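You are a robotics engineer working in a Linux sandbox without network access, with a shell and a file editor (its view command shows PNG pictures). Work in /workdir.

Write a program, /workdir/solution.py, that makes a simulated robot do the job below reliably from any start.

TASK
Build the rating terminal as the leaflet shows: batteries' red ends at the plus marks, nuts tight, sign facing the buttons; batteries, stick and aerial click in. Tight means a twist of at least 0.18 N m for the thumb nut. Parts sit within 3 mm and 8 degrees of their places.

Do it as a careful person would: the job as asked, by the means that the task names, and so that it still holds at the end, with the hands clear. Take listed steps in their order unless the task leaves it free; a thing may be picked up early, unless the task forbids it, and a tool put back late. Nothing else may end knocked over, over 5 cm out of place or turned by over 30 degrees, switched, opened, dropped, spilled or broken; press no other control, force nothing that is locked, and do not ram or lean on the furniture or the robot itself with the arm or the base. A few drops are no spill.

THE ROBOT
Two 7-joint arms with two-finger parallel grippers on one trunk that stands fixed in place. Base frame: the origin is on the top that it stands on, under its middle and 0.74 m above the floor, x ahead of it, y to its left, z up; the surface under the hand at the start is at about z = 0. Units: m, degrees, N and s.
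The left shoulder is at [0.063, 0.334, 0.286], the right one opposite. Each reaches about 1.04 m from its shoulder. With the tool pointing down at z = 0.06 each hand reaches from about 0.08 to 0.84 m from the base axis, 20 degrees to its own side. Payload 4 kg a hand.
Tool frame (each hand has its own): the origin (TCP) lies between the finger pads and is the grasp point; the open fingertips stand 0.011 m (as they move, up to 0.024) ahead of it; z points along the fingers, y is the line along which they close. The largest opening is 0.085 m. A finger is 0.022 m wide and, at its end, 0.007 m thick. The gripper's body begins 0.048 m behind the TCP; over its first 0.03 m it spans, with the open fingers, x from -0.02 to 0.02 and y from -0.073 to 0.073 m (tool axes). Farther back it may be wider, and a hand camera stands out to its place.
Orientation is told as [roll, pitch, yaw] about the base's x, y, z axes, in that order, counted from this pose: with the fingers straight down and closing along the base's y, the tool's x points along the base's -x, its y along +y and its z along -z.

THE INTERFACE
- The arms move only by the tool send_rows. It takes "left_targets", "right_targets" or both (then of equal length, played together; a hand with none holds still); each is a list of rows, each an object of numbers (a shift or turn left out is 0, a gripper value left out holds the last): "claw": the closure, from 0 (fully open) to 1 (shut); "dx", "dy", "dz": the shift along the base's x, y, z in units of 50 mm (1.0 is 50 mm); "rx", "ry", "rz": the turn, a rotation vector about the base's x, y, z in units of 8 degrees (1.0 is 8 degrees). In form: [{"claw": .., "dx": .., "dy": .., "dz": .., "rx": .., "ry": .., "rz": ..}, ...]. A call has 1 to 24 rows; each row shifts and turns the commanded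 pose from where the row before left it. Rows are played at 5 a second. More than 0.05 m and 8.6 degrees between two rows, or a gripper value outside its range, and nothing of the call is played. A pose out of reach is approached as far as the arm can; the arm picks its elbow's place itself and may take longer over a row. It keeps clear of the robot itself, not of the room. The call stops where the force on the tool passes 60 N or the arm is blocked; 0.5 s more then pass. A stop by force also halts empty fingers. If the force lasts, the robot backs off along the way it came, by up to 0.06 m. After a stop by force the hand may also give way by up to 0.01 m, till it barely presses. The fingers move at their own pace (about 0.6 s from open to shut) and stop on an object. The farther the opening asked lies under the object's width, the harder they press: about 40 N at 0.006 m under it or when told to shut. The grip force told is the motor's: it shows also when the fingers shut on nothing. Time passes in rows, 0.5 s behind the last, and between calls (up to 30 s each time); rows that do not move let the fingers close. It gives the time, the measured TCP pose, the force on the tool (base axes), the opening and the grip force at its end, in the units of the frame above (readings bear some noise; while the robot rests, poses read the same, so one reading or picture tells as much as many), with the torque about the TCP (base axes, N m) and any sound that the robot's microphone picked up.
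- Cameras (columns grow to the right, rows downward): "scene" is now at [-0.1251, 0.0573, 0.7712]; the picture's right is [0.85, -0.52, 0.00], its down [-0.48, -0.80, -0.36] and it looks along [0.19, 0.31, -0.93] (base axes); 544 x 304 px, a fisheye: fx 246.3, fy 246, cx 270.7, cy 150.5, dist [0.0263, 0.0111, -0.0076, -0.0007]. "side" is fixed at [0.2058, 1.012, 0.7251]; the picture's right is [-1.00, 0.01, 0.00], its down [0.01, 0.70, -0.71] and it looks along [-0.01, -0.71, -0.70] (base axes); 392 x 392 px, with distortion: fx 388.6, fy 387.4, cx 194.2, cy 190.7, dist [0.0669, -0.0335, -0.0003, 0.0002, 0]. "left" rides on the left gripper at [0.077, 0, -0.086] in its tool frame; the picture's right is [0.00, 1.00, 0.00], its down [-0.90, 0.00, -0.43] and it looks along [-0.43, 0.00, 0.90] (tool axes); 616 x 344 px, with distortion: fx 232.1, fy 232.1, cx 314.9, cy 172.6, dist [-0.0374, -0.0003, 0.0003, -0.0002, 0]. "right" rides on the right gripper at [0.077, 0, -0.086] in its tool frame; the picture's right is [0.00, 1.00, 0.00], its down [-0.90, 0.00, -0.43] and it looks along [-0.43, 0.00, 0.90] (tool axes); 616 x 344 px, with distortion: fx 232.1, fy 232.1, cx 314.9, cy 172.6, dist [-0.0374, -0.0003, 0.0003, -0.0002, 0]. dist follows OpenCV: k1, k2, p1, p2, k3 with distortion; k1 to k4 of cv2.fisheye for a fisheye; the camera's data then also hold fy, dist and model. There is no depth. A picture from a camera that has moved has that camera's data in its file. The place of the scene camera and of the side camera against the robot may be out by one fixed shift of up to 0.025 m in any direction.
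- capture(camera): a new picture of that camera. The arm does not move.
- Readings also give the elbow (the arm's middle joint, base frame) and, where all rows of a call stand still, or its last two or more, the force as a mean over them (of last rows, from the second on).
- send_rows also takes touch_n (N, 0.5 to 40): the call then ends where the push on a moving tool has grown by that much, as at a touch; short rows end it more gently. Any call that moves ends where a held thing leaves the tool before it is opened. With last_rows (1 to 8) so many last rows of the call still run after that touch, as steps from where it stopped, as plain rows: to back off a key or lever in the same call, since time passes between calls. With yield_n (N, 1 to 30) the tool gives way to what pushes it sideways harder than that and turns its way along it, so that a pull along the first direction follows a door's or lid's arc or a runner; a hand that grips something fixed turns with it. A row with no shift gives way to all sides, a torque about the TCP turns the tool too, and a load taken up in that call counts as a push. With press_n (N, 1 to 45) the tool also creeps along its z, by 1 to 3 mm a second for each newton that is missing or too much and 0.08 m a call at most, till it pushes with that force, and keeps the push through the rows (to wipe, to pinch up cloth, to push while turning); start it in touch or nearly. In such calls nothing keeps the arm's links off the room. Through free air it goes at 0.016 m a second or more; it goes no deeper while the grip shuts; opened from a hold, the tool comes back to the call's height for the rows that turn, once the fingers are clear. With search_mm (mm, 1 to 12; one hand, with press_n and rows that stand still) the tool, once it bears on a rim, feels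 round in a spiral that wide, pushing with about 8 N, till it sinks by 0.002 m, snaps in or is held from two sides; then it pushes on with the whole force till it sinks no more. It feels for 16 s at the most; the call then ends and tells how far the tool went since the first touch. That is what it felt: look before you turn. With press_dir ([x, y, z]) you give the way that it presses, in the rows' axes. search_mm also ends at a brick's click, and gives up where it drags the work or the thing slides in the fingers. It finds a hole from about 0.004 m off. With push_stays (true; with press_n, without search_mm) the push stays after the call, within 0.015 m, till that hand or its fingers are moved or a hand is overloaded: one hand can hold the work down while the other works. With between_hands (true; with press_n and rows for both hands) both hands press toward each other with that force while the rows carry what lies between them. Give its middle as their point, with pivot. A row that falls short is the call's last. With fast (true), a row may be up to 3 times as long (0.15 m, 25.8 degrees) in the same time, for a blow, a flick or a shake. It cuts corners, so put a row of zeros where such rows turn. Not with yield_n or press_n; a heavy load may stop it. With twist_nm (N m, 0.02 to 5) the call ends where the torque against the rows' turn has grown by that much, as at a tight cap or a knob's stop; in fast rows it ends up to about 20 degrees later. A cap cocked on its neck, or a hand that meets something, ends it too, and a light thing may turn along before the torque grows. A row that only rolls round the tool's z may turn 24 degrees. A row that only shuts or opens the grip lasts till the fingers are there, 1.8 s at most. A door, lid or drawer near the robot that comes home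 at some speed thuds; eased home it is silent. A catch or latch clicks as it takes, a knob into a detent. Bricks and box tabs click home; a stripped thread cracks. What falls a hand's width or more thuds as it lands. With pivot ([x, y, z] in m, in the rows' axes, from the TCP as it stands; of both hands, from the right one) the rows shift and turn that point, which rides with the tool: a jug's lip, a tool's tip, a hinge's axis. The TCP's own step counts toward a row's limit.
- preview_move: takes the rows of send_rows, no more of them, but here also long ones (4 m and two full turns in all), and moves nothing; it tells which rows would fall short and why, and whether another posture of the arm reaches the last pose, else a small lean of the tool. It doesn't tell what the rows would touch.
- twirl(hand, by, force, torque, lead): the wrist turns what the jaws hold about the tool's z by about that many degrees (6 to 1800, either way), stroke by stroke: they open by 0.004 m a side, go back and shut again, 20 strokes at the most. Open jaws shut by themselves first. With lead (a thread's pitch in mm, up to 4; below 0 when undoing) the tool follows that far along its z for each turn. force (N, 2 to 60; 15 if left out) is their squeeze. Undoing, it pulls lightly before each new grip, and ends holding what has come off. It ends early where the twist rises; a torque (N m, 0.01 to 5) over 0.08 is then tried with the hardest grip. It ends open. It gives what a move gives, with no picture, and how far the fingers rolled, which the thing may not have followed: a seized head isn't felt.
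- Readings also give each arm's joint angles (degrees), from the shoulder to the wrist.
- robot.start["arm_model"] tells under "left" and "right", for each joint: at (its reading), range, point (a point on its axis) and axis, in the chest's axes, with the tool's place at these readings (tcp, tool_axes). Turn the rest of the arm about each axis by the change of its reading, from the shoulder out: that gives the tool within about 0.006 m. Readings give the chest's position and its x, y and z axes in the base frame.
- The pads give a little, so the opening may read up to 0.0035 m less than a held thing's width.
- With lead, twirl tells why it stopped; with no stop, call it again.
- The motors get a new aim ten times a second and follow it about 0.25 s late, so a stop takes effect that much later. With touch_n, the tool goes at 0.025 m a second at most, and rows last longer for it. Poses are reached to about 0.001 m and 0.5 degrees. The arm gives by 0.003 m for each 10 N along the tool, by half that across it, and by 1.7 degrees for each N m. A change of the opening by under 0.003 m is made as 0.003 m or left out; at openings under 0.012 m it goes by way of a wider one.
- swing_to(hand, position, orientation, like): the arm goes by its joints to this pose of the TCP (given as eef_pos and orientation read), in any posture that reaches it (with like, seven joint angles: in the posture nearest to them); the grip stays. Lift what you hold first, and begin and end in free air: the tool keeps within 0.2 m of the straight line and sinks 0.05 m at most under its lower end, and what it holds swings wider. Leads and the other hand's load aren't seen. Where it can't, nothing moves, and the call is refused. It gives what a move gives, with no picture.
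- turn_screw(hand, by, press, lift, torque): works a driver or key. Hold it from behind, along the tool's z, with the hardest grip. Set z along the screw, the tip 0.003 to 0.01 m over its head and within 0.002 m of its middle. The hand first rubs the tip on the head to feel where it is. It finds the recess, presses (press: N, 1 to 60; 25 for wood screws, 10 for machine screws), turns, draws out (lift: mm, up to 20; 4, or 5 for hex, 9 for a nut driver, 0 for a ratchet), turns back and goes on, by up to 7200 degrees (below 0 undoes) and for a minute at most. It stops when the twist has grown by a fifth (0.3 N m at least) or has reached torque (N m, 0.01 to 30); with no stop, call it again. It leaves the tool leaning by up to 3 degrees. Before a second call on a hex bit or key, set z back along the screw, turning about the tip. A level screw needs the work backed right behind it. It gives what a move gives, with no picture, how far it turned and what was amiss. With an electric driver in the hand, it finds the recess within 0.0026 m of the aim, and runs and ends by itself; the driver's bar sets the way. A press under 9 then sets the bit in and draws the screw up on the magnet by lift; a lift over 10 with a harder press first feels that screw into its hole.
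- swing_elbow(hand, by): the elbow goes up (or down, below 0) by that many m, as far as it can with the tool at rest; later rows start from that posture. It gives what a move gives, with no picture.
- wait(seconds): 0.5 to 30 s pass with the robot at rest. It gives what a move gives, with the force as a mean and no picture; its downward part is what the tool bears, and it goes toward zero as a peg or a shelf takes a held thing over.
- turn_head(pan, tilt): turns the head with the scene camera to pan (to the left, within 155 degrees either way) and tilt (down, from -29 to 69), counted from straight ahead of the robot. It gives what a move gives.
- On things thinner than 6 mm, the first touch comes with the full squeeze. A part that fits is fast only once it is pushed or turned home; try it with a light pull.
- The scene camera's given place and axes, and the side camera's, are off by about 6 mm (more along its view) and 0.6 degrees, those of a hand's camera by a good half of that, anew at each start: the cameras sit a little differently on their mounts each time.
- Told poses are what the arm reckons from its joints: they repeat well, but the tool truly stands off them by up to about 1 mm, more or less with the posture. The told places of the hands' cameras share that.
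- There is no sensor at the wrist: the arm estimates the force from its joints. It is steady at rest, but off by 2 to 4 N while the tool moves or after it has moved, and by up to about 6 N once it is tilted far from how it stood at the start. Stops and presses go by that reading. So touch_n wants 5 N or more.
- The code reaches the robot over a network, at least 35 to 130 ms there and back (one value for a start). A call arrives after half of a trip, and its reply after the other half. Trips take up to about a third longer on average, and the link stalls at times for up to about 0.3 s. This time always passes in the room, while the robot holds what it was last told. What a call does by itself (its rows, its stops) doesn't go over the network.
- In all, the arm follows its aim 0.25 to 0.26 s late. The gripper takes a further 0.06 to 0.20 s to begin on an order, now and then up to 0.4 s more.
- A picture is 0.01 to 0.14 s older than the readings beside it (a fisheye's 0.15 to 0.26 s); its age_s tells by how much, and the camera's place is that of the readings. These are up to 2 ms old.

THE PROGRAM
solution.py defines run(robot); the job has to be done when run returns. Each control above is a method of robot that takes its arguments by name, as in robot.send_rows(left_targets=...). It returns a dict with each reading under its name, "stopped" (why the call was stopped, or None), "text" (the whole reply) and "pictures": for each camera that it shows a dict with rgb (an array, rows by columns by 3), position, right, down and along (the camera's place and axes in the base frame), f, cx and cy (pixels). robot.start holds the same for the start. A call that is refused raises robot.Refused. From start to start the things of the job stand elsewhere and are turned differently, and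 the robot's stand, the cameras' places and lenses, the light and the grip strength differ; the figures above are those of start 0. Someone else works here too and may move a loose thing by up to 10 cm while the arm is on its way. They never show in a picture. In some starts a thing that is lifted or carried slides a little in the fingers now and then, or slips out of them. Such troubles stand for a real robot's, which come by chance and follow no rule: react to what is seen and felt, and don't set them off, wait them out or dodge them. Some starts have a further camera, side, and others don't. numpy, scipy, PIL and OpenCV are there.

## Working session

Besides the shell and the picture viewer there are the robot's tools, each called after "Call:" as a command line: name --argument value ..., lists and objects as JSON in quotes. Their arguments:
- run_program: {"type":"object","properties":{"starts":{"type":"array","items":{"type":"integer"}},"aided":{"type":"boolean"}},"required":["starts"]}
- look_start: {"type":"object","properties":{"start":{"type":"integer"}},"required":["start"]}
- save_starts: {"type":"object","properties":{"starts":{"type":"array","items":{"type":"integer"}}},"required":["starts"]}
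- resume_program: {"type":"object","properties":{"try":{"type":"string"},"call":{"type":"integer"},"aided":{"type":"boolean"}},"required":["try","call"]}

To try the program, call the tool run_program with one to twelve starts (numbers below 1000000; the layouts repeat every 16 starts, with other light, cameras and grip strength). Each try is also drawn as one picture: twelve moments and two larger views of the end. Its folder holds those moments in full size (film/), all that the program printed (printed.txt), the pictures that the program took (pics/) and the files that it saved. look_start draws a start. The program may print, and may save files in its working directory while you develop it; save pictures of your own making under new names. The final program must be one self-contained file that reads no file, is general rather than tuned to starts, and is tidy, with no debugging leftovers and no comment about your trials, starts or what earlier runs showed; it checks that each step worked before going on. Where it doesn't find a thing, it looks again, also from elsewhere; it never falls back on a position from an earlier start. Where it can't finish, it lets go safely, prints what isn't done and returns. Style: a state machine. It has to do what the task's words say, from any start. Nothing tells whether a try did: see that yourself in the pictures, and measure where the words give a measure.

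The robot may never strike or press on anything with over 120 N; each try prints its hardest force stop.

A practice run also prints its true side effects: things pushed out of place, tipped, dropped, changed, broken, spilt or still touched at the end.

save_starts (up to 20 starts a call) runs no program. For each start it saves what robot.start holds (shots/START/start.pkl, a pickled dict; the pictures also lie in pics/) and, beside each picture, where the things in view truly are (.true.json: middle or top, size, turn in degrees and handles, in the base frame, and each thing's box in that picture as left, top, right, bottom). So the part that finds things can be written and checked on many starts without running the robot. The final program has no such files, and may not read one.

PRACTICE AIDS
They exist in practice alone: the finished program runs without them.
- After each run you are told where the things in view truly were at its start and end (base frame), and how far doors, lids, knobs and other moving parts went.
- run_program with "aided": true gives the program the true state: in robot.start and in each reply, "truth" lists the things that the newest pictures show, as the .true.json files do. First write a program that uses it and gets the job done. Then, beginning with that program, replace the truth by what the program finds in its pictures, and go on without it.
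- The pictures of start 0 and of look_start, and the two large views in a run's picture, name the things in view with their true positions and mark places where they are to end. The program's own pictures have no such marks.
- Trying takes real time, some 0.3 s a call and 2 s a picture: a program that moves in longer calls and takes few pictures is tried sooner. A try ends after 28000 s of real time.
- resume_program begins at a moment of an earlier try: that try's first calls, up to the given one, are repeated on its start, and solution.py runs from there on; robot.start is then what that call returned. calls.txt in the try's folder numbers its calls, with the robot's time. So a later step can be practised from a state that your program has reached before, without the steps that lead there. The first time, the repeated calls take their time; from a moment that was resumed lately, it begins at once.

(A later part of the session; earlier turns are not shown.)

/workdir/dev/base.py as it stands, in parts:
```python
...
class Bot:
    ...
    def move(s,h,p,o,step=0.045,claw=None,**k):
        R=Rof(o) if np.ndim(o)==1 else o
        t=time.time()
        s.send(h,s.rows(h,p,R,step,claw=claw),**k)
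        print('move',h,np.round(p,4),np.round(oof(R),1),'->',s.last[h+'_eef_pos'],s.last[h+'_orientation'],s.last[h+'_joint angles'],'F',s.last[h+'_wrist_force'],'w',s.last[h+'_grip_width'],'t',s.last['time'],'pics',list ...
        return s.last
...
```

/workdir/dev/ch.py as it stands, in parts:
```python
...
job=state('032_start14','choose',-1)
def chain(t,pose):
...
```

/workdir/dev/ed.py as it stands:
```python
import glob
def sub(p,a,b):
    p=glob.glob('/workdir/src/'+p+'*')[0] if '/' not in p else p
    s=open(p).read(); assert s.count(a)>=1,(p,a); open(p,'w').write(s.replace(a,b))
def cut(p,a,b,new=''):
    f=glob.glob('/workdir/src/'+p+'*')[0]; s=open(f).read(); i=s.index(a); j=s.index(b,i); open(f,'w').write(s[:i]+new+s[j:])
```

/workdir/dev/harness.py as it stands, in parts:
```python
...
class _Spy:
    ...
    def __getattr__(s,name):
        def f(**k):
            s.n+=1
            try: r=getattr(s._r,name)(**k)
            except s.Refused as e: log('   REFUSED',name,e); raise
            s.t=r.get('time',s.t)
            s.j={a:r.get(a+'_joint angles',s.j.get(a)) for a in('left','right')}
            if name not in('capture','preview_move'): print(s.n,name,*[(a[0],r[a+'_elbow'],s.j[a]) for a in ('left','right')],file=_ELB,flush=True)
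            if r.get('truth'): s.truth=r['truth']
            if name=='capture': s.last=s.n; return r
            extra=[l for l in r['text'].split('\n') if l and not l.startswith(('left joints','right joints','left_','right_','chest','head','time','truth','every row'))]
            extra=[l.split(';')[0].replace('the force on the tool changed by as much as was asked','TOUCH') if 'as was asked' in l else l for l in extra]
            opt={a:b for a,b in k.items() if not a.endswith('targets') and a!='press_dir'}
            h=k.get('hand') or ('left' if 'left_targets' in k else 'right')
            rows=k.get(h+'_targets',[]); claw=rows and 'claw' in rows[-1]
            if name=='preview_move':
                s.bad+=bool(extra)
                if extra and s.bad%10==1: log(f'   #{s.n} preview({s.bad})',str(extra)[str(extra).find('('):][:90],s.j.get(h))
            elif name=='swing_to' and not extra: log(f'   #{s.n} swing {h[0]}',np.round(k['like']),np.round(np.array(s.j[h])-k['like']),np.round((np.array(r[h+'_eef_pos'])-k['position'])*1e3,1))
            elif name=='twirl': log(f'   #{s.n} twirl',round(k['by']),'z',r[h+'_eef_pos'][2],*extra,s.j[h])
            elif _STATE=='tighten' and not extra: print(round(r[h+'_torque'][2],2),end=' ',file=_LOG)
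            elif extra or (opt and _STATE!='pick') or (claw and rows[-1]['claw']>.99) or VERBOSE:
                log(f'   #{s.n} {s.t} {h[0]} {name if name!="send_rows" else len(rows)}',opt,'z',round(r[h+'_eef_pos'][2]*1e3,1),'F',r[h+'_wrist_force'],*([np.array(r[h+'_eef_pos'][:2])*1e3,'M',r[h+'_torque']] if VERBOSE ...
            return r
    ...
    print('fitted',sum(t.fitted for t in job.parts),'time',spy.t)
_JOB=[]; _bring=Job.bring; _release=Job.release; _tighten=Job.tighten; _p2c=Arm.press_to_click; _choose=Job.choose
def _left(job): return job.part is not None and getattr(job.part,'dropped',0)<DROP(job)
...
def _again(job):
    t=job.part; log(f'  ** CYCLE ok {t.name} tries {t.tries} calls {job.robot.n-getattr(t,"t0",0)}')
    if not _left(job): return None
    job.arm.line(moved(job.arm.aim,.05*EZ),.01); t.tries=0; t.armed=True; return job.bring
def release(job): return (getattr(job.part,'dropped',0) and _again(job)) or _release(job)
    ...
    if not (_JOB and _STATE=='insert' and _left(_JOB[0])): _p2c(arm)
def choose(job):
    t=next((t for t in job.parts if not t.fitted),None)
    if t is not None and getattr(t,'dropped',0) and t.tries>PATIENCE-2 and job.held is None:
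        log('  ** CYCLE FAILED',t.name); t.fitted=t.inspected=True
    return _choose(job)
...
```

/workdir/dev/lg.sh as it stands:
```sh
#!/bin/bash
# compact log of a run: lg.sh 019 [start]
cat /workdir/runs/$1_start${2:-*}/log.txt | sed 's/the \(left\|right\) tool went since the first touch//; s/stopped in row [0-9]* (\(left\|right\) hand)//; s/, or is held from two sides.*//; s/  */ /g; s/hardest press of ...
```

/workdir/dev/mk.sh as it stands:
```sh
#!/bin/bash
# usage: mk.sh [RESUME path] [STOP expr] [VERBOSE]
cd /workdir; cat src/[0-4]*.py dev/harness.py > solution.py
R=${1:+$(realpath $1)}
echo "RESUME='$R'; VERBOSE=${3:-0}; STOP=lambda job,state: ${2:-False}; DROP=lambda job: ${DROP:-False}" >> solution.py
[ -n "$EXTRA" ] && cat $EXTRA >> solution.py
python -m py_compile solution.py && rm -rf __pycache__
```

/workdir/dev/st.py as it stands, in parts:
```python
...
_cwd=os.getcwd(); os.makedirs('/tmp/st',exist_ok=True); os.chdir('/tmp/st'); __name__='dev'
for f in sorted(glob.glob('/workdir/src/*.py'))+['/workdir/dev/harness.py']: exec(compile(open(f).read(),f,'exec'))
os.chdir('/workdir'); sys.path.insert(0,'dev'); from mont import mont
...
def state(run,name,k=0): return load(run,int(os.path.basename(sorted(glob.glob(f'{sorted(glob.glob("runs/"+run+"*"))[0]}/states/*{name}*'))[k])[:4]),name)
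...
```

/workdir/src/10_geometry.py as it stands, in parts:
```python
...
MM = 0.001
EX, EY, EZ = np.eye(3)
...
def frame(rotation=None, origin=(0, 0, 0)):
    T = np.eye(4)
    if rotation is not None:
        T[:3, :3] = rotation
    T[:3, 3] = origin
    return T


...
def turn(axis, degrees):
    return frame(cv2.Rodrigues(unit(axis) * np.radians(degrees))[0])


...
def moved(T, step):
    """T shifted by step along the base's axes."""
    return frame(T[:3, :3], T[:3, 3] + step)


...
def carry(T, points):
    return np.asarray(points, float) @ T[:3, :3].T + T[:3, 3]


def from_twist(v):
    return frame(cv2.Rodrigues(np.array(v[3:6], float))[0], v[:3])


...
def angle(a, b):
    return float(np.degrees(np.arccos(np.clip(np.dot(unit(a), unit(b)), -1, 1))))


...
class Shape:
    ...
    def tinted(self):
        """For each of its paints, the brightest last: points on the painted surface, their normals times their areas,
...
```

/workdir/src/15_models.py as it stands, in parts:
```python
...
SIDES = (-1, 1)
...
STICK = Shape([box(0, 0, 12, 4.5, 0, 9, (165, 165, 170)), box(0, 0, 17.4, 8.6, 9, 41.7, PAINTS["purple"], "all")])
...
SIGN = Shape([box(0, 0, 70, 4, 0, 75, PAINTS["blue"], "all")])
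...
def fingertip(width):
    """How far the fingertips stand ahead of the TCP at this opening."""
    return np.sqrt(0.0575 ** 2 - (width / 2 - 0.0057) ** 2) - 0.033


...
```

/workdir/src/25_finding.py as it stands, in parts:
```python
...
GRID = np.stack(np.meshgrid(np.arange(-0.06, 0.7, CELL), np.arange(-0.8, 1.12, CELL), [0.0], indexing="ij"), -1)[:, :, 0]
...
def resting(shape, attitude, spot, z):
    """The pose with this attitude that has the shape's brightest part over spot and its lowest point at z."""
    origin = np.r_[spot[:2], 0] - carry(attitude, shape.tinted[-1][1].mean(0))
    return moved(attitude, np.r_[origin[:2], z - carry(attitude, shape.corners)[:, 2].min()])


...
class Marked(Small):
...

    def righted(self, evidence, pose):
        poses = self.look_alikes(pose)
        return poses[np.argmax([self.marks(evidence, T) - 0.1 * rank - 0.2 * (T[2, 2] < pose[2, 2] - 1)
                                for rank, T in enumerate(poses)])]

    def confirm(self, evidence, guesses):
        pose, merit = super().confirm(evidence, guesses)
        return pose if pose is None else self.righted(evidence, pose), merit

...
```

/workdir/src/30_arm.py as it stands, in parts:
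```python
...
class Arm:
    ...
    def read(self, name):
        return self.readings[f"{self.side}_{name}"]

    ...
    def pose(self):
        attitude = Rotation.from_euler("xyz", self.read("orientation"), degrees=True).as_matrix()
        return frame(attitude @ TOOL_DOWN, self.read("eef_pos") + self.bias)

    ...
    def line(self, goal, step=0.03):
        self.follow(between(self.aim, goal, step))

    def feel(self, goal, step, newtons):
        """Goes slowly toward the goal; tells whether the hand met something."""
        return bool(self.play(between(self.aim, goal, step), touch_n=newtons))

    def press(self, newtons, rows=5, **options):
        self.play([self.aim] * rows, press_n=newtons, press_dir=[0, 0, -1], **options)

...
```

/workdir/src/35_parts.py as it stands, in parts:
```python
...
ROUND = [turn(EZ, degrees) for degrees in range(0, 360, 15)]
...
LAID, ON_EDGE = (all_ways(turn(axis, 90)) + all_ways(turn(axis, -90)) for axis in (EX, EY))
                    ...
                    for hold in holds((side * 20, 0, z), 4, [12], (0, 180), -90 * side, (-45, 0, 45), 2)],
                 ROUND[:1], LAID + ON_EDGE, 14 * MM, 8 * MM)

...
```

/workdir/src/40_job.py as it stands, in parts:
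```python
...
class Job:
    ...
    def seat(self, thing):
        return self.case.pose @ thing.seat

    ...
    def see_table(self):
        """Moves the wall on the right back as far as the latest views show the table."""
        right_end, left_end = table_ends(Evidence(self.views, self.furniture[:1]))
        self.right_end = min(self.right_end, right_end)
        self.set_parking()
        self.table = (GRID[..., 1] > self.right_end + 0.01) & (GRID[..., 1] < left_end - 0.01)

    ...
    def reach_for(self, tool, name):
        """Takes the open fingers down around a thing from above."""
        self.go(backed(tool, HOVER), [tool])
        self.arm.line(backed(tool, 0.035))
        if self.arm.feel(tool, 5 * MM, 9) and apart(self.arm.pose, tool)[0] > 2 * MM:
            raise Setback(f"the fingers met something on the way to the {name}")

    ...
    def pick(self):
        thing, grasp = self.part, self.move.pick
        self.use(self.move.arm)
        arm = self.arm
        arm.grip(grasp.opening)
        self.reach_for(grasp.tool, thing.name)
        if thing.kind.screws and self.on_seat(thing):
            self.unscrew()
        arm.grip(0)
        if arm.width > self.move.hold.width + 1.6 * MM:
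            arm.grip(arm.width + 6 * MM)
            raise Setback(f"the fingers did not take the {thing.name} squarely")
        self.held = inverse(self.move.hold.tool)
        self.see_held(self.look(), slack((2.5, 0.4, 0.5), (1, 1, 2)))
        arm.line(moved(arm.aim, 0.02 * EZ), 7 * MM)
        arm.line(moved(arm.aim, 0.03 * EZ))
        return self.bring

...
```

View /tmp/a.png

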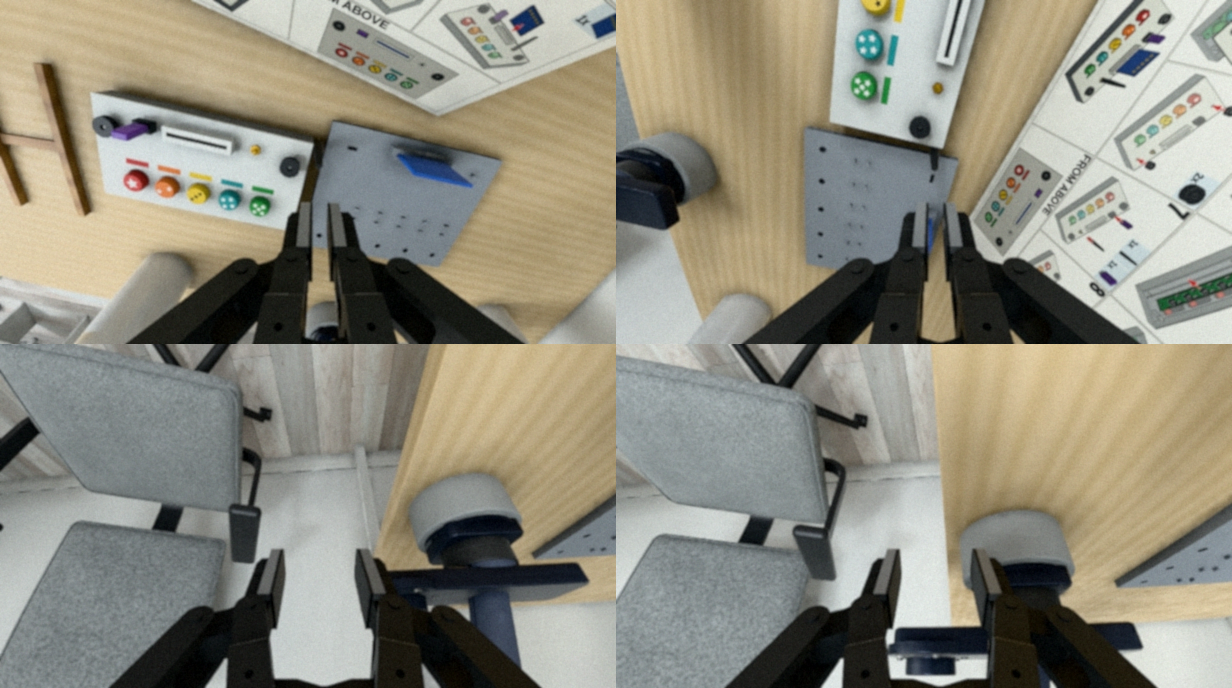

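```bash
cd /workdir; cp -r src /tmp/src_bak7; grep -n -A5 "^def resting(" src/*.py | cut -c1-170; cat > /tmp/e.py <<'E'
exec(open('/workdir/dev/ed.py').read())
sub('35',"ROUND[:1], LAID + ON_EDGE, 14 * MM, 8 * MM)","ROUND[:1], ROUND[::2] + LAID + ON_EDGE, 14 * MM, 8 * MM)")
sub('25','''    def righted(self, evidence, pose):
''','''    def levelled(self, pose):
        """The pose put exactly flat on the table, if it is nearly so."""
        up = max((side * pose[:3, k] for side in SIDES for k in range(3)), key=lambda axis: axis[2])
        if angle(up, EZ) > 4 or carry(pose, self.shape.corners)[:, 2].min() > 2 * MM:
            return pose
        attitude = from_twist(np.r_[0, 0, 0, np.cross(up, EZ)]) @ frame(pose[:3, :3])
        return resting(self.shape, attitude, carry(pose, self.shape.middle), 0)

    def righted(self, evidence, pose):
''')
sub('25',"        return pose if pose is None else self.righted(evidence, pose), merit","        return pose if pose is None else self.levelled(self.righted(evidence, pose)), merit")
sub('40',"self.table = (GRID[..., 1] > self.right_end + 0.01) & (GRID[..., 1] < left_end - 0.01)","self.table = (GRID[..., 1] > self.right_end + 0.01) & (GRID[..., 1] < left_end - 0.01) & (GRID[..., 0] > 0)")
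sub('40','''        self.reach_for(grasp.tool, thing.name)
        if thing.kind.screws''','''        self.reach_for(grasp.tool, thing.name)
        if carry(thing.pose, thing.shape.corners)[:, 2].max() < 6 * MM:
            arm.skim(self.move.hold.width + 4 * MM)
        if thing.kind.screws''')
sub('30','''    def press(self, newtons''','''    def skim(self, width):
        """Feels for the table, and takes the height at which the closing fingertips will touch it at that opening."""
        self.feel(moved(self.aim, -0.012 * EZ), MM, 6)
        self.line(moved(self.aim, (fingertip(self.width) - fingertip(width)) * self.aim[2, 2] * EZ))

    def press(self, newtons''')
E
python /tmp/e.py
python - <<'E'
p='/workdir/dev/harness.py'; s=open(p).read()
s=s.replace("    if not _left(job): return None\n","    if not _left(job) or job.arm.clicked: return None\n")
s=s.replace("def choose(job):\n","def choose(job):\n    if ONLY: job.parts=[t for t in job.parts if t.name in ONLY]\n")
s=s.replace("_JOB=[];","ONLY=(); _JOB=[];")
s=s.replace("extra=[l for l in r['text'].split('\\n') if l and not l.startswith((","extra=[l for l in r['text'].split('\\n') if l and not l.startswith(('stops so far',")
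open(p,'w').write(s)
p='/workdir/dev/mk.sh'; s=open(p).read()
s=s.replace('DROP=lambda job: ${DROP:-False}"','DROP=lambda job: ${DROP:-False}; ONLY=${ONLY:-()}"')
open(p,'w').write(s)
E
cat dev/ch.py
```

```text
src/25_finding.py:145:def resting(shape, attitude, spot, z):
src/25_finding.py-146-    """The pose with this attitude that has the shape's brightest part over spot and its lowest point at z."""
src/25_finding.py-147-    origin = np.r_[spot[:2], 0] - carry(attitude, shape.tinted[-1][1].mean(0))
src/25_finding.py-148-    return moved(attitude, np.r_[origin[:2], z - carry(attitude, shape.corners)[:, 2].min()])
src/25_finding.py-149-
src/25_finding.py-150-
exec(open('/workdir/dev/st.py').read())
import time
np.random.seed(1)
job=state('032_start14','choose',-1)
def chain(t,pose):
    job.part,job.held,job.misfits=t,None,0; t.fitted=False; t.pose=pose; t.tries=0; out=[]
    for k in range(6):
        t0=time.time()
        try: m=job.plan()
        except Setback as e: out.append('NO'); break
        seat=np.allclose(m.goal,job.seat(t)); out.append(f"{'seat' if seat else 'st%.0f'%angle(m.goal[:3,2],EZ)}:{m.cost:.0f}/{angle(m.pick.tool[:3,2],-EZ):.0f},{angle(m.place.tool[:3,2],-EZ):.0f}/w{m.hold.width*1e3:.0f}/{time.time()-t0:.0f}s")
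        if seat: break
        t.pose=m.goal; t.tries+=1
    t.pose=job.seat(t); return ' '.join(out)
for idx,atts in ((12,[(EX,90),(EY,90)]),(13,[(EX,91)]),(14,[(EX,90),(EY,90),(EY,-90),(EX,180)])):
    t=job.parts[idx]
    for o in job.parts[idx+1:]: o.fitted=False; o.pose=None
    for o in job.parts[:idx]: o.fitted=True; o.pose=job.seat(o)
    for ax,d in atts:
        for yaw in (10,130):
            P=resting(t.shape,turn(EZ,yaw)@turn(ax,d),np.array([.33,-.1,0]),0.012)
            print(t.name,ax,d,yaw,chain(t,P),flush=True)
```

```bash
cd /workdir; python - <<'E'
exec(open('/workdir/dev/ed.py').read())
sub('25',"return resting(self.shape, attitude, carry(pose, self.shape.middle), 0)","return resting(self.shape, attitude, carry(pose, self.shape.solids[-1].middle), 0)")
E
cat > /tmp/ch2.py <<'E'
src=open('/workdir/dev/ch.py').read().split('for idx,atts')[0]
exec(src)
print(SIGN.tinted[-1][1].mean(0),SIGN.solids[-1].middle,STICK.tinted[-1][1].mean(0),STICK.solids[-1].middle)
for run in ('032_start14','034_start21'):
  job=state(run,'choose',-1)
  t=job.parts[14]
  for o in job.parts[:14]: o.fitted=True; o.pose=job.seat(o)
  for ax,d in [(EX,90),(EX,-90)]:
    for yaw in (10,100,190,280):
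        P=resting(t.shape,turn(EZ,yaw)@turn(ax,d),np.array([.5,-.08,0]),0)
        print(d,yaw,chain(t,P),flush=True)
E
python /tmp/ch2.py
```

```text
[0.   0.   0.04] [0.   0.   0.04] [-0.    0.    0.03] [0.   0.   0.03]
90 10 seat:11/45,45/w70/1s
90 100 st90:5/0,0/w75/1s seat:12/45,45/w70/1s
90 190 st90:3/0,0/w70/1s seat:12/45,45/w70/1s
90 280 st90:5/0,0/w75/2s seat:12/45,45/w70/1s
-90 10 st90:3/0,0/w70/1s seat:12/45,45/w70/1s
-90 100 st90:5/0,0/w75/2s seat:11/45,45/w70/0s
-90 190 seat:11/45,45/w70/1s
-90 280 st90:5/0,0/w75/1s seat:12/45,45/w70/1s
90 10 st0:8/45,45/w70/1s seat:1/0,0/w4/0s
90 100 st90:3/0,0/w70/1s st0:9/45,45/w70/1s seat:1/0,0/w4/0s
90 190 st0:29/45,45/w70/1s seat:1/0,0/w4/0s
90 280 st0:9/45,45/w70/1s seat:1/0,0/w4/0s
-90 10 st90:2/0,0/w70/1s seat:12/45,45/w70/1s
-90 100 seat:12/45,45/w70/1s
-90 190 seat:11/45,45/w70/0s
-90 280 st90:2/0,0/w70/1s seat:12/45,45/w70/1s
```

```bash
cd /workdir; ONLY="('face plate','sign')" DROP="4*(job.part.name=='sign')" dev/mk.sh; tail -1 solution.py
```

```text
RESUME=''; VERBOSE=0; STOP=lambda job,state: False; DROP=lambda job: 4*(job.part.name=='sign'); ONLY=('face plate','sign')
```

Call:
run_program --starts '[19,20,21,24]' --aided true

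```text
start 19: the program ran to its end; ended at 696 s after 439 calls; force stops 0; side effects: none; picture: runs/035_start19/film.png
truly, at the start (base frame, m): terminal case middle [0.242, 0.405, 0.022], turned -100.0 degrees; switch board middle [0.396, 0.703, 0.02], turned -89.0 degrees; face plate middle [0.209, 0.749, 0.025], turned -172.0 degrees; one-star button middle [0.215, 0.025, 0.02], turned -90.0 degrees; two-star button middle [0.107, 0.253, 0.015], turned 16.0 degrees; three-star button middle [0.088, -0.053, 0.015], turned -139.0 degrees; four-star button middle [0.215, 0.125, 0.02], turned -90.0 degrees; five-star button middle [0.025, 0.151, 0.015], turned 33.0 degrees; counter sign middle [0.38, 0.075, 0.05], turned -90.0 degrees; battery middle [0.412, 0.267, 0.007], turned -108.0 degrees; battery middle [0.368, 0.337, 0.007], turned -83.0 degrees; battery middle [0.452, 0.032, 0.007], turned -25.0 degrees; thumb nut middle [0.323, 0.12, 0.019], turned -90.0 degrees; thumb nut middle [0.326, -0.021, 0.019], turned -106.0 degrees; memory stick middle [0.37, 0.165, 0.025], turned -90.0 degrees; aerial middle [0.37, -0.015, 0.052], turned -90.0 degrees
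truly, at the end (base frame, m): terminal case middle [0.242, 0.405, 0.022], turned -100.0 degrees; switch board middle [0.396, 0.703, 0.02], turned -89.0 degrees; face plate middle [0.246, 0.403, 0.048], turned -98.0 degrees; one-star button middle [0.215, 0.025, 0.02], turned -90.0 degrees; two-star button middle [0.107, 0.253, 0.015], turned 16.0 degrees; three-star button middle [0.088, -0.053, 0.015], turned -139.0 degrees; four-star button middle [0.215, 0.125, 0.02], turned -90.0 degrees; five-star button middle [0.025, 0.151, 0.015], turned 33.0 degrees; counter sign middle [0.294, 0.399, 0.088], turned -98.0 degrees; battery middle [0.412, 0.267, 0.007], turned -108.0 degrees; battery middle [0.368, 0.337, 0.007], turned -83.0 degrees; battery middle [0.452, 0.032, 0.007], turned -25.0 degrees; thumb nut middle [0.323, 0.12, 0.019], turned -90.0 degrees; thumb nut middle [0.326, -0.021, 0.019], turned -106.0 degrees; memory stick middle [0.37, 0.165, 0.025], turned -91.0 degrees; aerial middle [0.37, -0.015, 0.052], turned -90.0 degrees
Not done: sign (the left arm has no way there).
fitted 1 time 696.0

start 20: the program ran to its end; ended at 402 s after 278 calls; force stops 0; side effects: none; picture: runs/035_start20/film.png
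truly, at the start (base frame, m): terminal case middle [0.305, 0.256, 0.022], turned -91.0 degrees; switch board middle [0.361, 0.526, 0.02], turned -87.0 degrees; face plate middle [0.206, 0.604, 0.022], turned 115.0 degrees; one-star button middle [0.042, 0.072, 0.015], turned -179.0 degrees; two-star button middle [0.105, 0.058, 0.015], turned -18.0 degrees; three-star button middle [0.131, -0.147, 0.015], turned 149.0 degrees; four-star button middle [0.215, 0.025, 0.02], turned -90.0 degrees; five-star button middle [0.215, -0.025, 0.02], turned -90.0 degrees; counter sign middle [0.38, -0.025, 0.05], turned -90.0 degrees; battery middle [0.129, 0.229, 0.007], turned 129.0 degrees; battery middle [0.321, -0.211, 0.007], turned 94.0 degrees; battery middle [0.275, 0.052, 0.019], turned 173.0 degrees; thumb nut middle [0.334, 0.05, 0.019], turned 5.0 degrees; thumb nut middle [0.333, -0.108, 0.019], turned 16.0 degrees; memory stick middle [0.37, 0.065, 0.025], turned -90.0 degrees; aerial middle [0.37, -0.115, 0.052], turned -90.0 degrees
truly, at the end (base frame, m): terminal case middle [0.305, 0.256, 0.022], turned -91.0 degrees; switch board middle [0.361, 0.526, 0.02], turned -87.0 degrees; face plate middle [0.305, 0.256, 0.04], turned -91.0 degrees; one-star button middle [0.042, 0.072, 0.015], turned -179.0 degrees; two-star button middle [0.105, 0.058, 0.015], turned -18.0 degrees; three-star button middle [0.131, -0.147, 0.015], turned 149.0 degrees; four-star button middle [0.215, 0.025, 0.02], turned -90.0 degrees; five-star button middle [0.215, -0.025, 0.02], turned -90.0 degrees; counter sign middle [0.515, -0.172, 0.002], turned 60.0 degrees; battery middle [0.129, 0.229, 0.007], turned 129.0 degrees; battery middle [0.321, -0.211, 0.007], turned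 94.0 degrees; battery middle [0.275, 0.052, 0.019], turned 173.0 degrees; thumb nut middle [0.334, 0.05, 0.019], turned 5.0 degrees; thumb nut middle [0.333, -0.108, 0.019], turned 16.0 degrees; memory stick middle [0.37, 0.065, 0.025], turned -90.0 degrees; aerial middle [0.37, -0.115, 0.052], turned -90.0 degrees
The terminal is built.
fitted 2 time 401.9

start 21: the program ran to its end; ended at 754 s after 535 calls; force stops 0; side effects: none; picture: runs/035_start21/film.png
truly, at the start (base frame, m): terminal case middle [0.32, 0.218, 0.022], turned 73.0 degrees; switch board middle [0.348, 0.581, 0.02], turned -76.0 degrees; face plate middle [0.224, 0.551, 0.024], turned -76.0 degrees; one-star button middle [0.215, -0.125, 0.02], turned -90.0 degrees; two-star button middle [0.121, 0.106, 0.015], turned 30.0 degrees; three-star button middle [0.287, -0.288, 0.015], turned -73.0 degrees; four-star button middle [0.173, -0.033, 0.015], turned 96.0 degrees; five-star button middle [0.126, -0.088, 0.015], turned 70.0 degrees; counter sign middle [0.38, -0.075, 0.05], turned -90.0 degrees; battery middle [0.123, -0.212, 0.007], turned 158.0 degrees; battery middle [0.302, 0.021, 0.019], turned 41.0 degrees; battery middle [0.455, -0.143, 0.007], turned 129.0 degrees; thumb nut middle [0.346, -0.056, 0.019], turned 29.0 degrees; thumb nut middle [0.291, -0.222, 0.007], turned -170.0 degrees; memory stick middle [0.37, 0.015, 0.025], turned -90.0 degrees; aerial middle [0.37, -0.165, 0.052], turned -90.0 degrees
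truly, at the end (base frame, m): terminal case middle [0.32, 0.218, 0.022], turned 73.0 degrees; switch board middle [0.348, 0.581, 0.02], turned -76.0 degrees; face plate middle [0.32, 0.218, 0.04], turned 73.0 degrees; one-star button middle [0.215, -0.125, 0.02], turned -90.0 degrees; two-star button middle [0.121, 0.106, 0.015], turned 30.0 degrees; three-star button middle [0.287, -0.288, 0.015], turned -73.0 degrees; four-star button middle [0.173, -0.033, 0.015], turned 96.0 degrees; five-star button middle [0.126, -0.088, 0.015], turned 70.0 degrees; counter sign middle [0.493, -0.331, 0.002], turned -90.0 degrees; battery middle [0.123, -0.212, 0.007], turned 158.0 degrees; battery middle [0.302, 0.021, 0.019], turned 41.0 degrees; battery middle [0.455, -0.143, 0.007], turned 129.0 degrees; thumb nut middle [0.336, -0.13, 0.019], turned -71.0 degrees; thumb nut middle [0.291, -0.222, 0.007], turned -170.0 degrees; memory stick middle [0.37, 0.015, 0.025], turned -91.0 degrees; aerial middle [0.37, -0.165, 0.052], turned -90.0 degrees
The terminal is built.
fitted 2 time 754.3

start 24: the program ran to its end; ended at 744 s after 493 calls; force stops 0; side effects: none; picture: runs/035_start24/film.png
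truly, at the start (base frame, m): terminal case middle [0.245, 0.167, 0.022], turned -94.0 degrees; switch board middle [0.347, 0.507, 0.02], turned -86.0 degrees; face plate middle [0.173, 0.565, 0.023], turned 121.0 degrees; one-star button middle [0.202, -0.243, 0.015], turned 13.0 degrees; two-star button middle [0.102, -0.009, 0.015], turned 130.0 degrees; three-star button middle [0.354, -0.305, 0.015], turned -130.0 degrees; four-star button middle [0.23, -0.077, 0.02], turned -86.0 degrees; five-star button middle [0.07, -0.111, 0.015], turned -94.0 degrees; counter sign middle [0.398, -0.116, 0.05], turned -86.0 degrees; battery middle [0.245, -0.017, 0.019], turned -172.0 degrees; battery middle [0.124, 0.037, 0.007], turned 24.0 degrees; battery middle [0.466, -0.184, 0.007], turned -101.0 degrees; thumb nut middle [0.338, -0.075, 0.019], turned -86.0 degrees; thumb nut middle [0.37, -0.156, 0.019], turned -164.0 degrees; memory stick middle [0.382, -0.027, 0.025], turned -86.0 degrees; aerial middle [0.394, -0.207, 0.052], turned -86.0 degrees
truly, at the end (base frame, m): terminal case middle [0.245, 0.166, 0.022], turned -95.0 degrees; switch board middle [0.347, 0.507, 0.02], turned -86.0 degrees; face plate middle [0.25, 0.165, 0.048], turned -98.0 degrees; one-star button middle [0.202, -0.243, 0.015], turned 13.0 degrees; two-star button middle [0.102, -0.009, 0.015], turned 130.0 degrees; three-star button middle [0.354, -0.305, 0.015], turned -130.0 degrees; four-star button middle [0.23, -0.078, 0.02], turned -86.0 degrees; five-star button middle [0.07, -0.111, 0.015], turned -94.0 degrees; counter sign middle [0.088, 0.129, 0.002], turned 120.0 degrees; battery middle [0.245, -0.017, 0.019], turned -172.0 degrees; battery middle [0.124, 0.037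, 0.007], turned 24.0 degrees; battery middle [0.466, -0.184, 0.007], turned -101.0 degrees; thumb nut middle [0.338, -0.075, 0.019], turned -86.0 degrees; thumb nut middle [0.369, -0.156, 0.019], turned -164.0 degrees; memory stick middle [0.382, -0.027, 0.025], turned -88.0 degrees; aerial middle [0.394, -0.207, 0.052], turned -86.0 degrees
The terminal is built.
fitted 2 time 743.5
```

```bash
cd /workdir; for s in 19 20 21 24; do echo == $s; W=125 dev/lg.sh 035 $s | awk '/approach face/{p=1} p' | grep "SETBACK\|\*\*\| pick \| move \|release" | cut -c1-125; done | sed 's/counter sign//; s/ t=[0-9.]*//; s/\[ *0\.[0-9]* .*\]$//' | head -150
```

```text
== 19
[97] pick [209.4 750.08 23.64] tip9 | face plate [-0.4 -1.1 1.4] t9 
 move left seat cost 2.4 tilt 17,15 open 30,30 
[116] release short -0.3
[129] pick [380.4 75.04 50.19] tip0 |  [-0.4 -0. -0.2] t0 
 move left seat cost 0.8 tilt 0,0 open 16,16 
 ** DROP sign [285.23 394.14 138. ]
 !! SETBACK forced drop
 !! SETBACK the sign did not go in
 !! SETBACK the sign hangs lower than it seemed
[181] release short -1.3
 ** CYCLE ok sign tries 3 calls 43
 ** DROP sign [387.96 69.98 164.7 ]
 !! SETBACK forced drop
[207] pick [429.84 137.7 8.15] tip85 |  [ 1.2 -0.7 0.9] t95 
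 move right STAGE [480. 112. 0.] cost 11.5 tilt 41,45 open 82,82 
[250] pick [478.57 110.67 37.5 ] tip180 |  [1.4 0.3 0.5] t180 
 move right STAGE [468. 98.5 35. ] cost 9.2 tilt 45,45 open 16,16 
 !! SETBACK the right arm has no way there
 !! SETBACK it found no way there; nothing moved
 !! SETBACK it found no way there; nothing moved
 !! SETBACK it found no way there; nothing moved
 !! SETBACK it found no way there; nothing moved
[312] pick [479.24 111.3 35. ] tip90 |  [ 0.8 -0.3 -0. ] t90 
 move left seat cost 17.2 tilt 45,45 open 16,16 
 !! SETBACK the case is not where it was
 !! SETBACK the case is not where it was
 !! SETBACK the case is not where it was
 !! SETBACK the sign hangs lower than it seemed
 !! SETBACK the sign did not go in
 !! SETBACK the sign did not go in
 !! SETBACK the left arm has no way there
== 20
[100] pick [206.24 603.8 21.71] tip5 | face plate [-0.2 0.2 0.3] t5 
 move left seat cost 0.2 tilt 5,0 open 30,30 
[120] release short -0.3
[132] pick [378.83 -23.16 49.94] tip1 |  [ 1.2 -1.8 0.1] t0 
 move right seat cost 0.1 tilt 1,0 open 16,16 
 ** DROP sign [365.01 153.91 138.41]
 !! SETBACK forced drop
[164] pick [428.65 152.36 2. ] tip90 |  [ 1.4 -0.4 -0. ] t90 
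 move right STAGE [ 541.5 -164. 2. ] cost 3.0 tilt 0,0 open 82,82 
[197] pick [ 504.48 -164.41 2. ] tip90 |  [ 1.5 -0.6 -0. ] t90 
 move right STAGE [ 504. -164. 0.] cost 9.4 tilt 45,45 open 82,82 
 !! SETBACK the right arm has no way there
 !! SETBACK it found no way there; nothing moved
 !! SETBACK it found no way there; nothing moved
 !! SETBACK it found no way there; nothing moved
 !! SETBACK it found no way there; nothing moved
 !! SETBACK it found no way there; nothing moved
 !! SETBACK it found no way there; nothing moved
 !! SETBACK it found no way there; nothing moved
 !! SETBACK it found no way there; nothing moved
 !! SETBACK it found no way there; nothing moved
 !! SETBACK it found no way there; nothing moved
 !! SETBACK : the arm was blocked (hand on something outside)
 ** CYCLE FAILED sign
== 21
[96] pick [224.22 550.45 23.22] tip0 | face plate [-0.2 0.6 0.8] t0 
 move left seat cost 1.0 tilt 15,15 open 30,30 
[116] release short -0.4
[128] pick [380.17 -76.14 49.97] tip0 |  [-0.2 1.1 0. ] t0 
 move right seat cost 0.3 tilt 0,0 open 16,16 
 ** DROP sign [302.77 148.89 137.12]
 !! SETBACK forced drop
[162] pick [276.15 142.27 45.32] tip76 |  [ 0.9 0.7 -0.3] t77 
 move right STAGE [468. -44. 0.] cost 7.4 tilt 31,45 open 82,82 
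[216] pick [145.43 223.76 2. ] tip90 |  [ 0.6 0.2 -0. ] t90 
 move right STAGE [504. -32. 0.] cost 9.6 tilt 45,45 open 82,82 
[265] pick [452.22 -15.09 2. ] tip90 |  [-0.2 1.1 -0. ] t90 
 move left STAGE [533.25 -47.52 2. ] cost 5.4 tilt 0,0 open 82,82 
[293] pick [493.18 -56.53 2. ] tip90 |  [-0.2 1.5 -0. ] t90 
 move right seat cost 12.6 tilt 45,45 open 82,82 
[315] release short -0.2
 ** CYCLE ok sign tries 4 calls 178
 ** DROP sign [384.6 -33.47 130.62]
 !! SETBACK forced drop
[346] pick [435.87 24.59 8.52] tip91 |  [0.1 1.4 2.5] t90 
 move left STAGE [480. -81.5 2. ] cost 4.9 tilt 14,0 open 85,85 
[381] pick [480.98 -43.35 2. ] tip90 |  [ 0. 0.3 -0. ] t90 
 move right STAGE [480. -6.5 2. ] cost 3.0 tilt 0,0 open 82,82 
 !! SETBACK the sign is not in the hand
[448] pick [ 525.37 -113.16 2. ] tip90 |  [-0.4 2.2 -0. ] t90 
 move right STAGE [492. -44. 0.] cost 10.3 tilt 45,45 open 82,82 
 !! SETBACK the right arm has no way there
[487] pick [ 493.83 -331.54 2. ] tip90 |  [-0.8 0.5 -0. ] t90 
 move right seat cost 15.0 tilt 45,45 open 82,82 
 !! SETBACK : the arm was blocked (forearm on something outside)
 !! SETBACK : the arm was blocked (forearm on something outside)
 !! SETBACK : the arm was blocked (forearm on something outside)
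 !! SETBACK : the arm was blocked (forearm on something outside)
 !! SETBACK : the arm was blocked (forearm on something outside)
 !! SETBACK : the arm was blocked (forearm on something outside)
 !! SETBACK : the arm was blocked (forearm on something outside)
 !! SETBACK : the arm was blocked (forearm on something outside)
 ** CYCLE FAILED sign
== 24
[104] pick [172.52 564.82 22.1 ] tip5 | face plate [0.5 0.2 0.9] t5 
 move left seat cost 0.8 tilt 5,0 open 30,30 
[126] release short -0.4
[139] pick [ 396.34 -116.23 49.71] tip0 |  [1.7 0.2 0.3] t0 
 move right seat cost 0.1 tilt 0,0 open 16,16 
 ** DROP sign [292. 160.54 138.3 ]
 !! SETBACK forced drop
 !! SETBACK the sign did not go in
 !! SETBACK the sign hangs lower than it seemed
[194] release short -3.1
 ** CYCLE ok sign tries 3 calls 46
 ** DROP sign [331.24 74.06 181.41]
 !! SETBACK forced drop
[217] pick [396.8 58.57 2. ] tip90 |  [ 1.2 0.4 -0. ] t90 
 move right STAGE [384. 76. 0.] cost 10.6 tilt 45,45 open 82,82 
 !! SETBACK the right arm has no way there
[258] pick [403.52 108.72 2. ] tip90 |  [ 1.5 0.3 -0. ] t90 
 move left STAGE [384. 52. 0.] cost 13.0 tilt 45,45 open 82,82 
[314] pick [414.37 144.89 2. ] tip90 |  [ 1.6 0.1 -0. ] t90 
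 move left STAGE [377.25 180.48 2. ] cost 3.5 tilt 0,0 open 82,82 
[356] pick [395.55 148.92 2. ] tip90 |  [ 1.4 1.1 -0. ] t90 
 move right seat cost 14.5 tilt 45,45 open 82,82 
 !! SETBACK the case is not where it was
 !! SETBACK the case is not where it was
 !! SETBACK the case is not where it was
 !! SETBACK the case is not where it was
 !! SETBACK the case is not where it was
 !! SETBACK the case is not where it was
 !! SETBACK the case is not where it was
 !! SETBACK the case is not where it was
 !! SETBACK the case is not where it was
 ** CYCLE FAILED sign
```

```bash
cd /workdir; W=230 dev/lg.sh 035 20 | awk '/\[197/{p=1} p' | grep -v "fit#" | head -24;  W=230 dev/lg.sh 035 20 | tail -12; echo; W=230 dev/lg.sh 035 21 | awk '/\[487/{p=1} p' | head -12
```

```text
[197 t=297.5] pick [ 504.48 -164.41 2. ] tip90 | counter sign [ 1.5 -0.6 -0. ] t90 
 move right STAGE [ 504. -164. 0.] cost 9.4 tilt 45,45 open 82,82 [ 0.56 73.55 145.96]
 #203 306.9 r 12 touch_n: 6 z 16.6 F [-0.2, 0.2, 4.7] w 0.082 0.5 : TOUCH
 #205 309.2 r 1  z 19.6 F [-0.4, 0.1, 4.1] w 0.07 32.4
 noway right 13 ways [ 0.5 -0.16 0.07] 1 -> [ 0.5 -0.15 0.08] 120 [ 0.27 45.9 -0.73 0.5 63.12 -142.64] [ 6. 52. -43. 138. -52. -69. -153.]
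 !! SETBACK the right arm has no way there
[209 t=311.2] recover 
 #210 315.1 r wait seconds: 1 z 68.3 F [0.3, 0.2, 1.8] w 0.07 31.9
 REFUSED swing_to it found no way there; nothing moved
 noway right 13 ways [ 0.5 -0.16 0.28] 1 -> [ 0.51 -0.18 0.08] -60 [ 0.35 26.95 85.65 0.56 76.18 144.13] [ -14. 11. -57. 125. -103. -37. -100.]
 REFUSED swing_to it found no way there; nothing moved
 !! SETBACK it found no way there; nothing moved
[216 t=320.0] recover 
 #217 321.6 r wait seconds: 1 z 280.8 F [0.3, 1.7, 0.4] w 0.07 31.6
 noway right 13 ways [ 0.5 -0.16 0.28] 1 -> [ 0.5 -0.18 0.08] -90 [ 0.35 26.92 85.56 0.45 54.77 146.14] [ -14. 11. -57. 125. -103. -37. -100.]
 REFUSED swing_to it found no way there; nothing moved
 !! SETBACK it found no way there; nothing moved
[220 t=323.4] recover 
 #221 325.1 r wait seconds: 1 z 280.8 F [0.3, 1.6, 0.4] w 0.07 31.2
 noway right 13 ways [ 0.5 -0.16 0.28] 1 -> [0.18 0.29 0.08] -60 [ 0.35 26.91 85.54 0.48 36.47 131.05] [ -14. 11. -57. 125. -103. -37. -100.]
 REFUSED swing_to it found no way there; nothing moved
 !! SETBACK it found no way there; nothing moved
[224 t=327.4] recover 
 #225 329.0 r wait seconds: 1 z 280.8 F [0.3, 1.6, 0.4] w 0.07 31.5
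 #269 379.8 r 1  z 78.3 F [2.4, 2.6, 0.0] w 0.07 31.9 HP 37 N
 #270 384.2 r 24 touch_n: 6 z 46.8 F [3.6, 0.3, 0.8] w 0.07 32.3 HP 37 N : TOUCH
 #271 385.1 r 1  z 46.7 F [3.9, 0.2, 0.2] w 0.082 0.0 HP 37 N
 #272 386.3 r 3  z 101.6 F [1.1, 1.0, -1.1] w 0.082 0.1 HP 37 N
 ** CYCLE FAILED sign
[272 t=386.3] finish 
 noway right 13 ways [ 0.5 -0.16 0.1 ] -30 -> [ 0.46 -0.28 0.33] 190 [ 0.63 94.37 151.74 0.54 79.63 3.44] [ -20. 90. -95. 62. -132. -105. -80.]
 #273 388.9 r 6  z 282.1 F [1.6, 0.0, -0.8] w 0.082 0.1 HP 37 N
 #274 394.4 r swing_to hand: right, position: [0.4601188213984824, -0.28420593271549666, 0.33151299879219204], orientation: [0.0, 0.0, -170.00000000019], like: [0.0, 10.0, 0.0, 100.0, 0.0, 70.0, 0.0] z 289.7 F [1.7, 1.7, 0.6] w 0.
 #275 395.4 r swing_to hand: right, position: [0.5995, -0.0991, 0.2897], orientation: [25.0, -16.499999999999993, 23.799999999999997], like: [-24.2561797898524, 62.38581079284092, -94.5089588138711, 72.35162416128216, -130.4542027
 #276 396.5 r swing_to hand: right, position: [0.5995, -0.0991, 0.2897], orientation: [25.0, -16.499999999999993, 23.799999999999997], like: [-22.82194418123761, 68.54512377324848, -104.79567908015723, 72.42148796911303, -120.1995
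 #278 401.9 r 22  z 325.3 F [-0.4, 0.9, -0.1] w 0.082 0.1 the right upper arm leant on something, up to 23 N HP 53 N : the arm was blocked (upper arm on something outside)

[487 t=709.4] pick [ 493.83 -331.54 2. ] tip90 | counter sign [-0.8 0.5 -0. ] t90 
 move right seat cost 15.0 tilt 45,45 open 82,82 [ 0.66 85.78 127.4 ]
 #490 716.0 r 6  z 79.4 F [-0.7, 1.3, 1.2] w 0.0825 0.0 the right forearm leant on something, up to 44 N HP 44 N : the arm was blocked (forearm on something outside)
 !! SETBACK : the arm was blocked (forearm on something outside)
[490 t=716.0] recover 
 #491 717.4 r 4  z 119.6 F [0.5, 1.5, 1.4] w 0.082 0.1 HP 44 N
[491 t=717.4] approach sign 
 #492 718.6 r 1  z 119.1 F [0.5, 1.4, 1.3] w 0.082 0.0 HP 44 N
 #494 719.7 r 2  z 142.6 F [0.7, 1.8, 1.0] w 0.082 0.0 HP 44 N
 #497 721.9 r 3  z 94.9 F [-0.1, 2.2, 2.3] w 0.082 0.1 the right forearm leant on something, up to 57 N HP 53 N : the arm was blocked (forearm on something outside)
 !! SETBACK : the arm was blocked (forearm on something outside)
[497 t=721.9] recover 
```

```bash
cd /workdir; W=130 dev/lg.sh 035 21 | awk '/\[162/{p=1} /\[265/{exit} p' | grep -v swing; W=130 dev/lg.sh 035 24 | awk '/\[258/{p=1} /\[314/{exit} p' | grep -v swing
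```

```text
[162 t=243.1] pick [276.15 142.27 45.32] tip76 | counter sign [ 0.9 0.7 -0.3] t77 
 move right STAGE [468. -44. 0.] cost 7.4 tilt 31,45 open 82,82 [ 0.45 50.87 31.11]
 #168 253.1 r 1  z 66.1 F [0.8, -1.2, 0.6] w 0.07 43.7
 fit#169 held q=0.65 d [2.2 0.5 0.1] [-0.8 0.3 -1. ]
 fit#169 held q=0.89 d [-0.5 0. 1.4] [-0. 0.9 0. ]
 fit#172 held q=0.54 d [-0.1 -0. 0. ] [ 0.1 -0.3 0. ]
 fit#172 held q=0.67 d [-1.1 0. 0.8] [ 2.5 -1. 3.4]
[174 t=261.8] set_down 
 fit#175 held q=0.51 d [-0.9 -0. -1.3] [ 0.2 -0.6 -0. ]
 fit#175 held q=0.64 d [-1.7 0. 0.4] [ 1.8 -1. 1.5]
 #177 269.2 r 24 touch_n: 6 z 46.6 F [1.0, -0.8, 0.0] w 0.07 43.4 : TOUCH
[179 t=271.5] approach sign 
 cpu 12
[216 t=327.7] pick [145.43 223.76 2. ] tip90 | counter sign [ 0.6 0.2 -0. ] t90 
 move right STAGE [504. -32. 0.] cost 9.6 tilt 45,45 open 82,82 [ 0.45 47.18 144.4 ]
 #229 353.4 r 12 touch_n: 6 z 16.6 F [0.7, -1.4, 0.9] w 0.0825 0.1 : TOUCH
 #231 355.6 r 1  z 19.9 F [1.2, -0.9, 3.1] w 0.07 43.8
 fit#232 held q=0.96 d [-0.6 0.1 0. ] [ 0.1 0.3 -0.2]
 fit#235 held q=0.67 d [-0.3 0. -0.2] [-0.4 -1.2 -0.3]
[240 t=367.4] set_down 
 fit#241 held q=0.95 d [ 0.1 -0. 0.3] [0.3 1.3 0.1]
 #243 372.6 r 24 touch_n: 6 z 65.2 F [-0.4, -1.2, 1.5] w 0.07 43.4 : TOUCH
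[245 t=374.9] approach sign 
 cpu 11
[258 t=392.6] pick [403.52 108.72 2. ] tip90 | counter sign [ 1.5 0.3 -0. ] t90 
 move left STAGE [384. 52. 0.] cost 13.0 tilt 45,45 open 82,82 [ 0.33 44.88 1.46]
 #264 402.7 l 12 touch_n: 6 z 16.1 F [2.6, -0.3, -0.2] w 0.0828 0.1 : TOUCH
 #266 405.1 l 1  z 19.4 F [0.1, -1.2, 1.2] w 0.0699 44.9
 fit#267 held q=0.95 d [ 0. 0. -0.] [-0.1 -0.3 0. ]
 fit#270 held q=0.95 d [ 0. -0. 0.1] [ 0. -0.1 -0. ]
[274 t=413.6] set_down 
 fit#275 held q=0.91 d [-0. -0. -0.] [ 0. -0. 0.]
 #277 418.7 l 24 touch_n: 6 z 25.2 F [0.8, 1.7, 1.1] w 0.0699 44.6 : TOUCH
[279 t=420.9] approach sign 
 cpu 13
```

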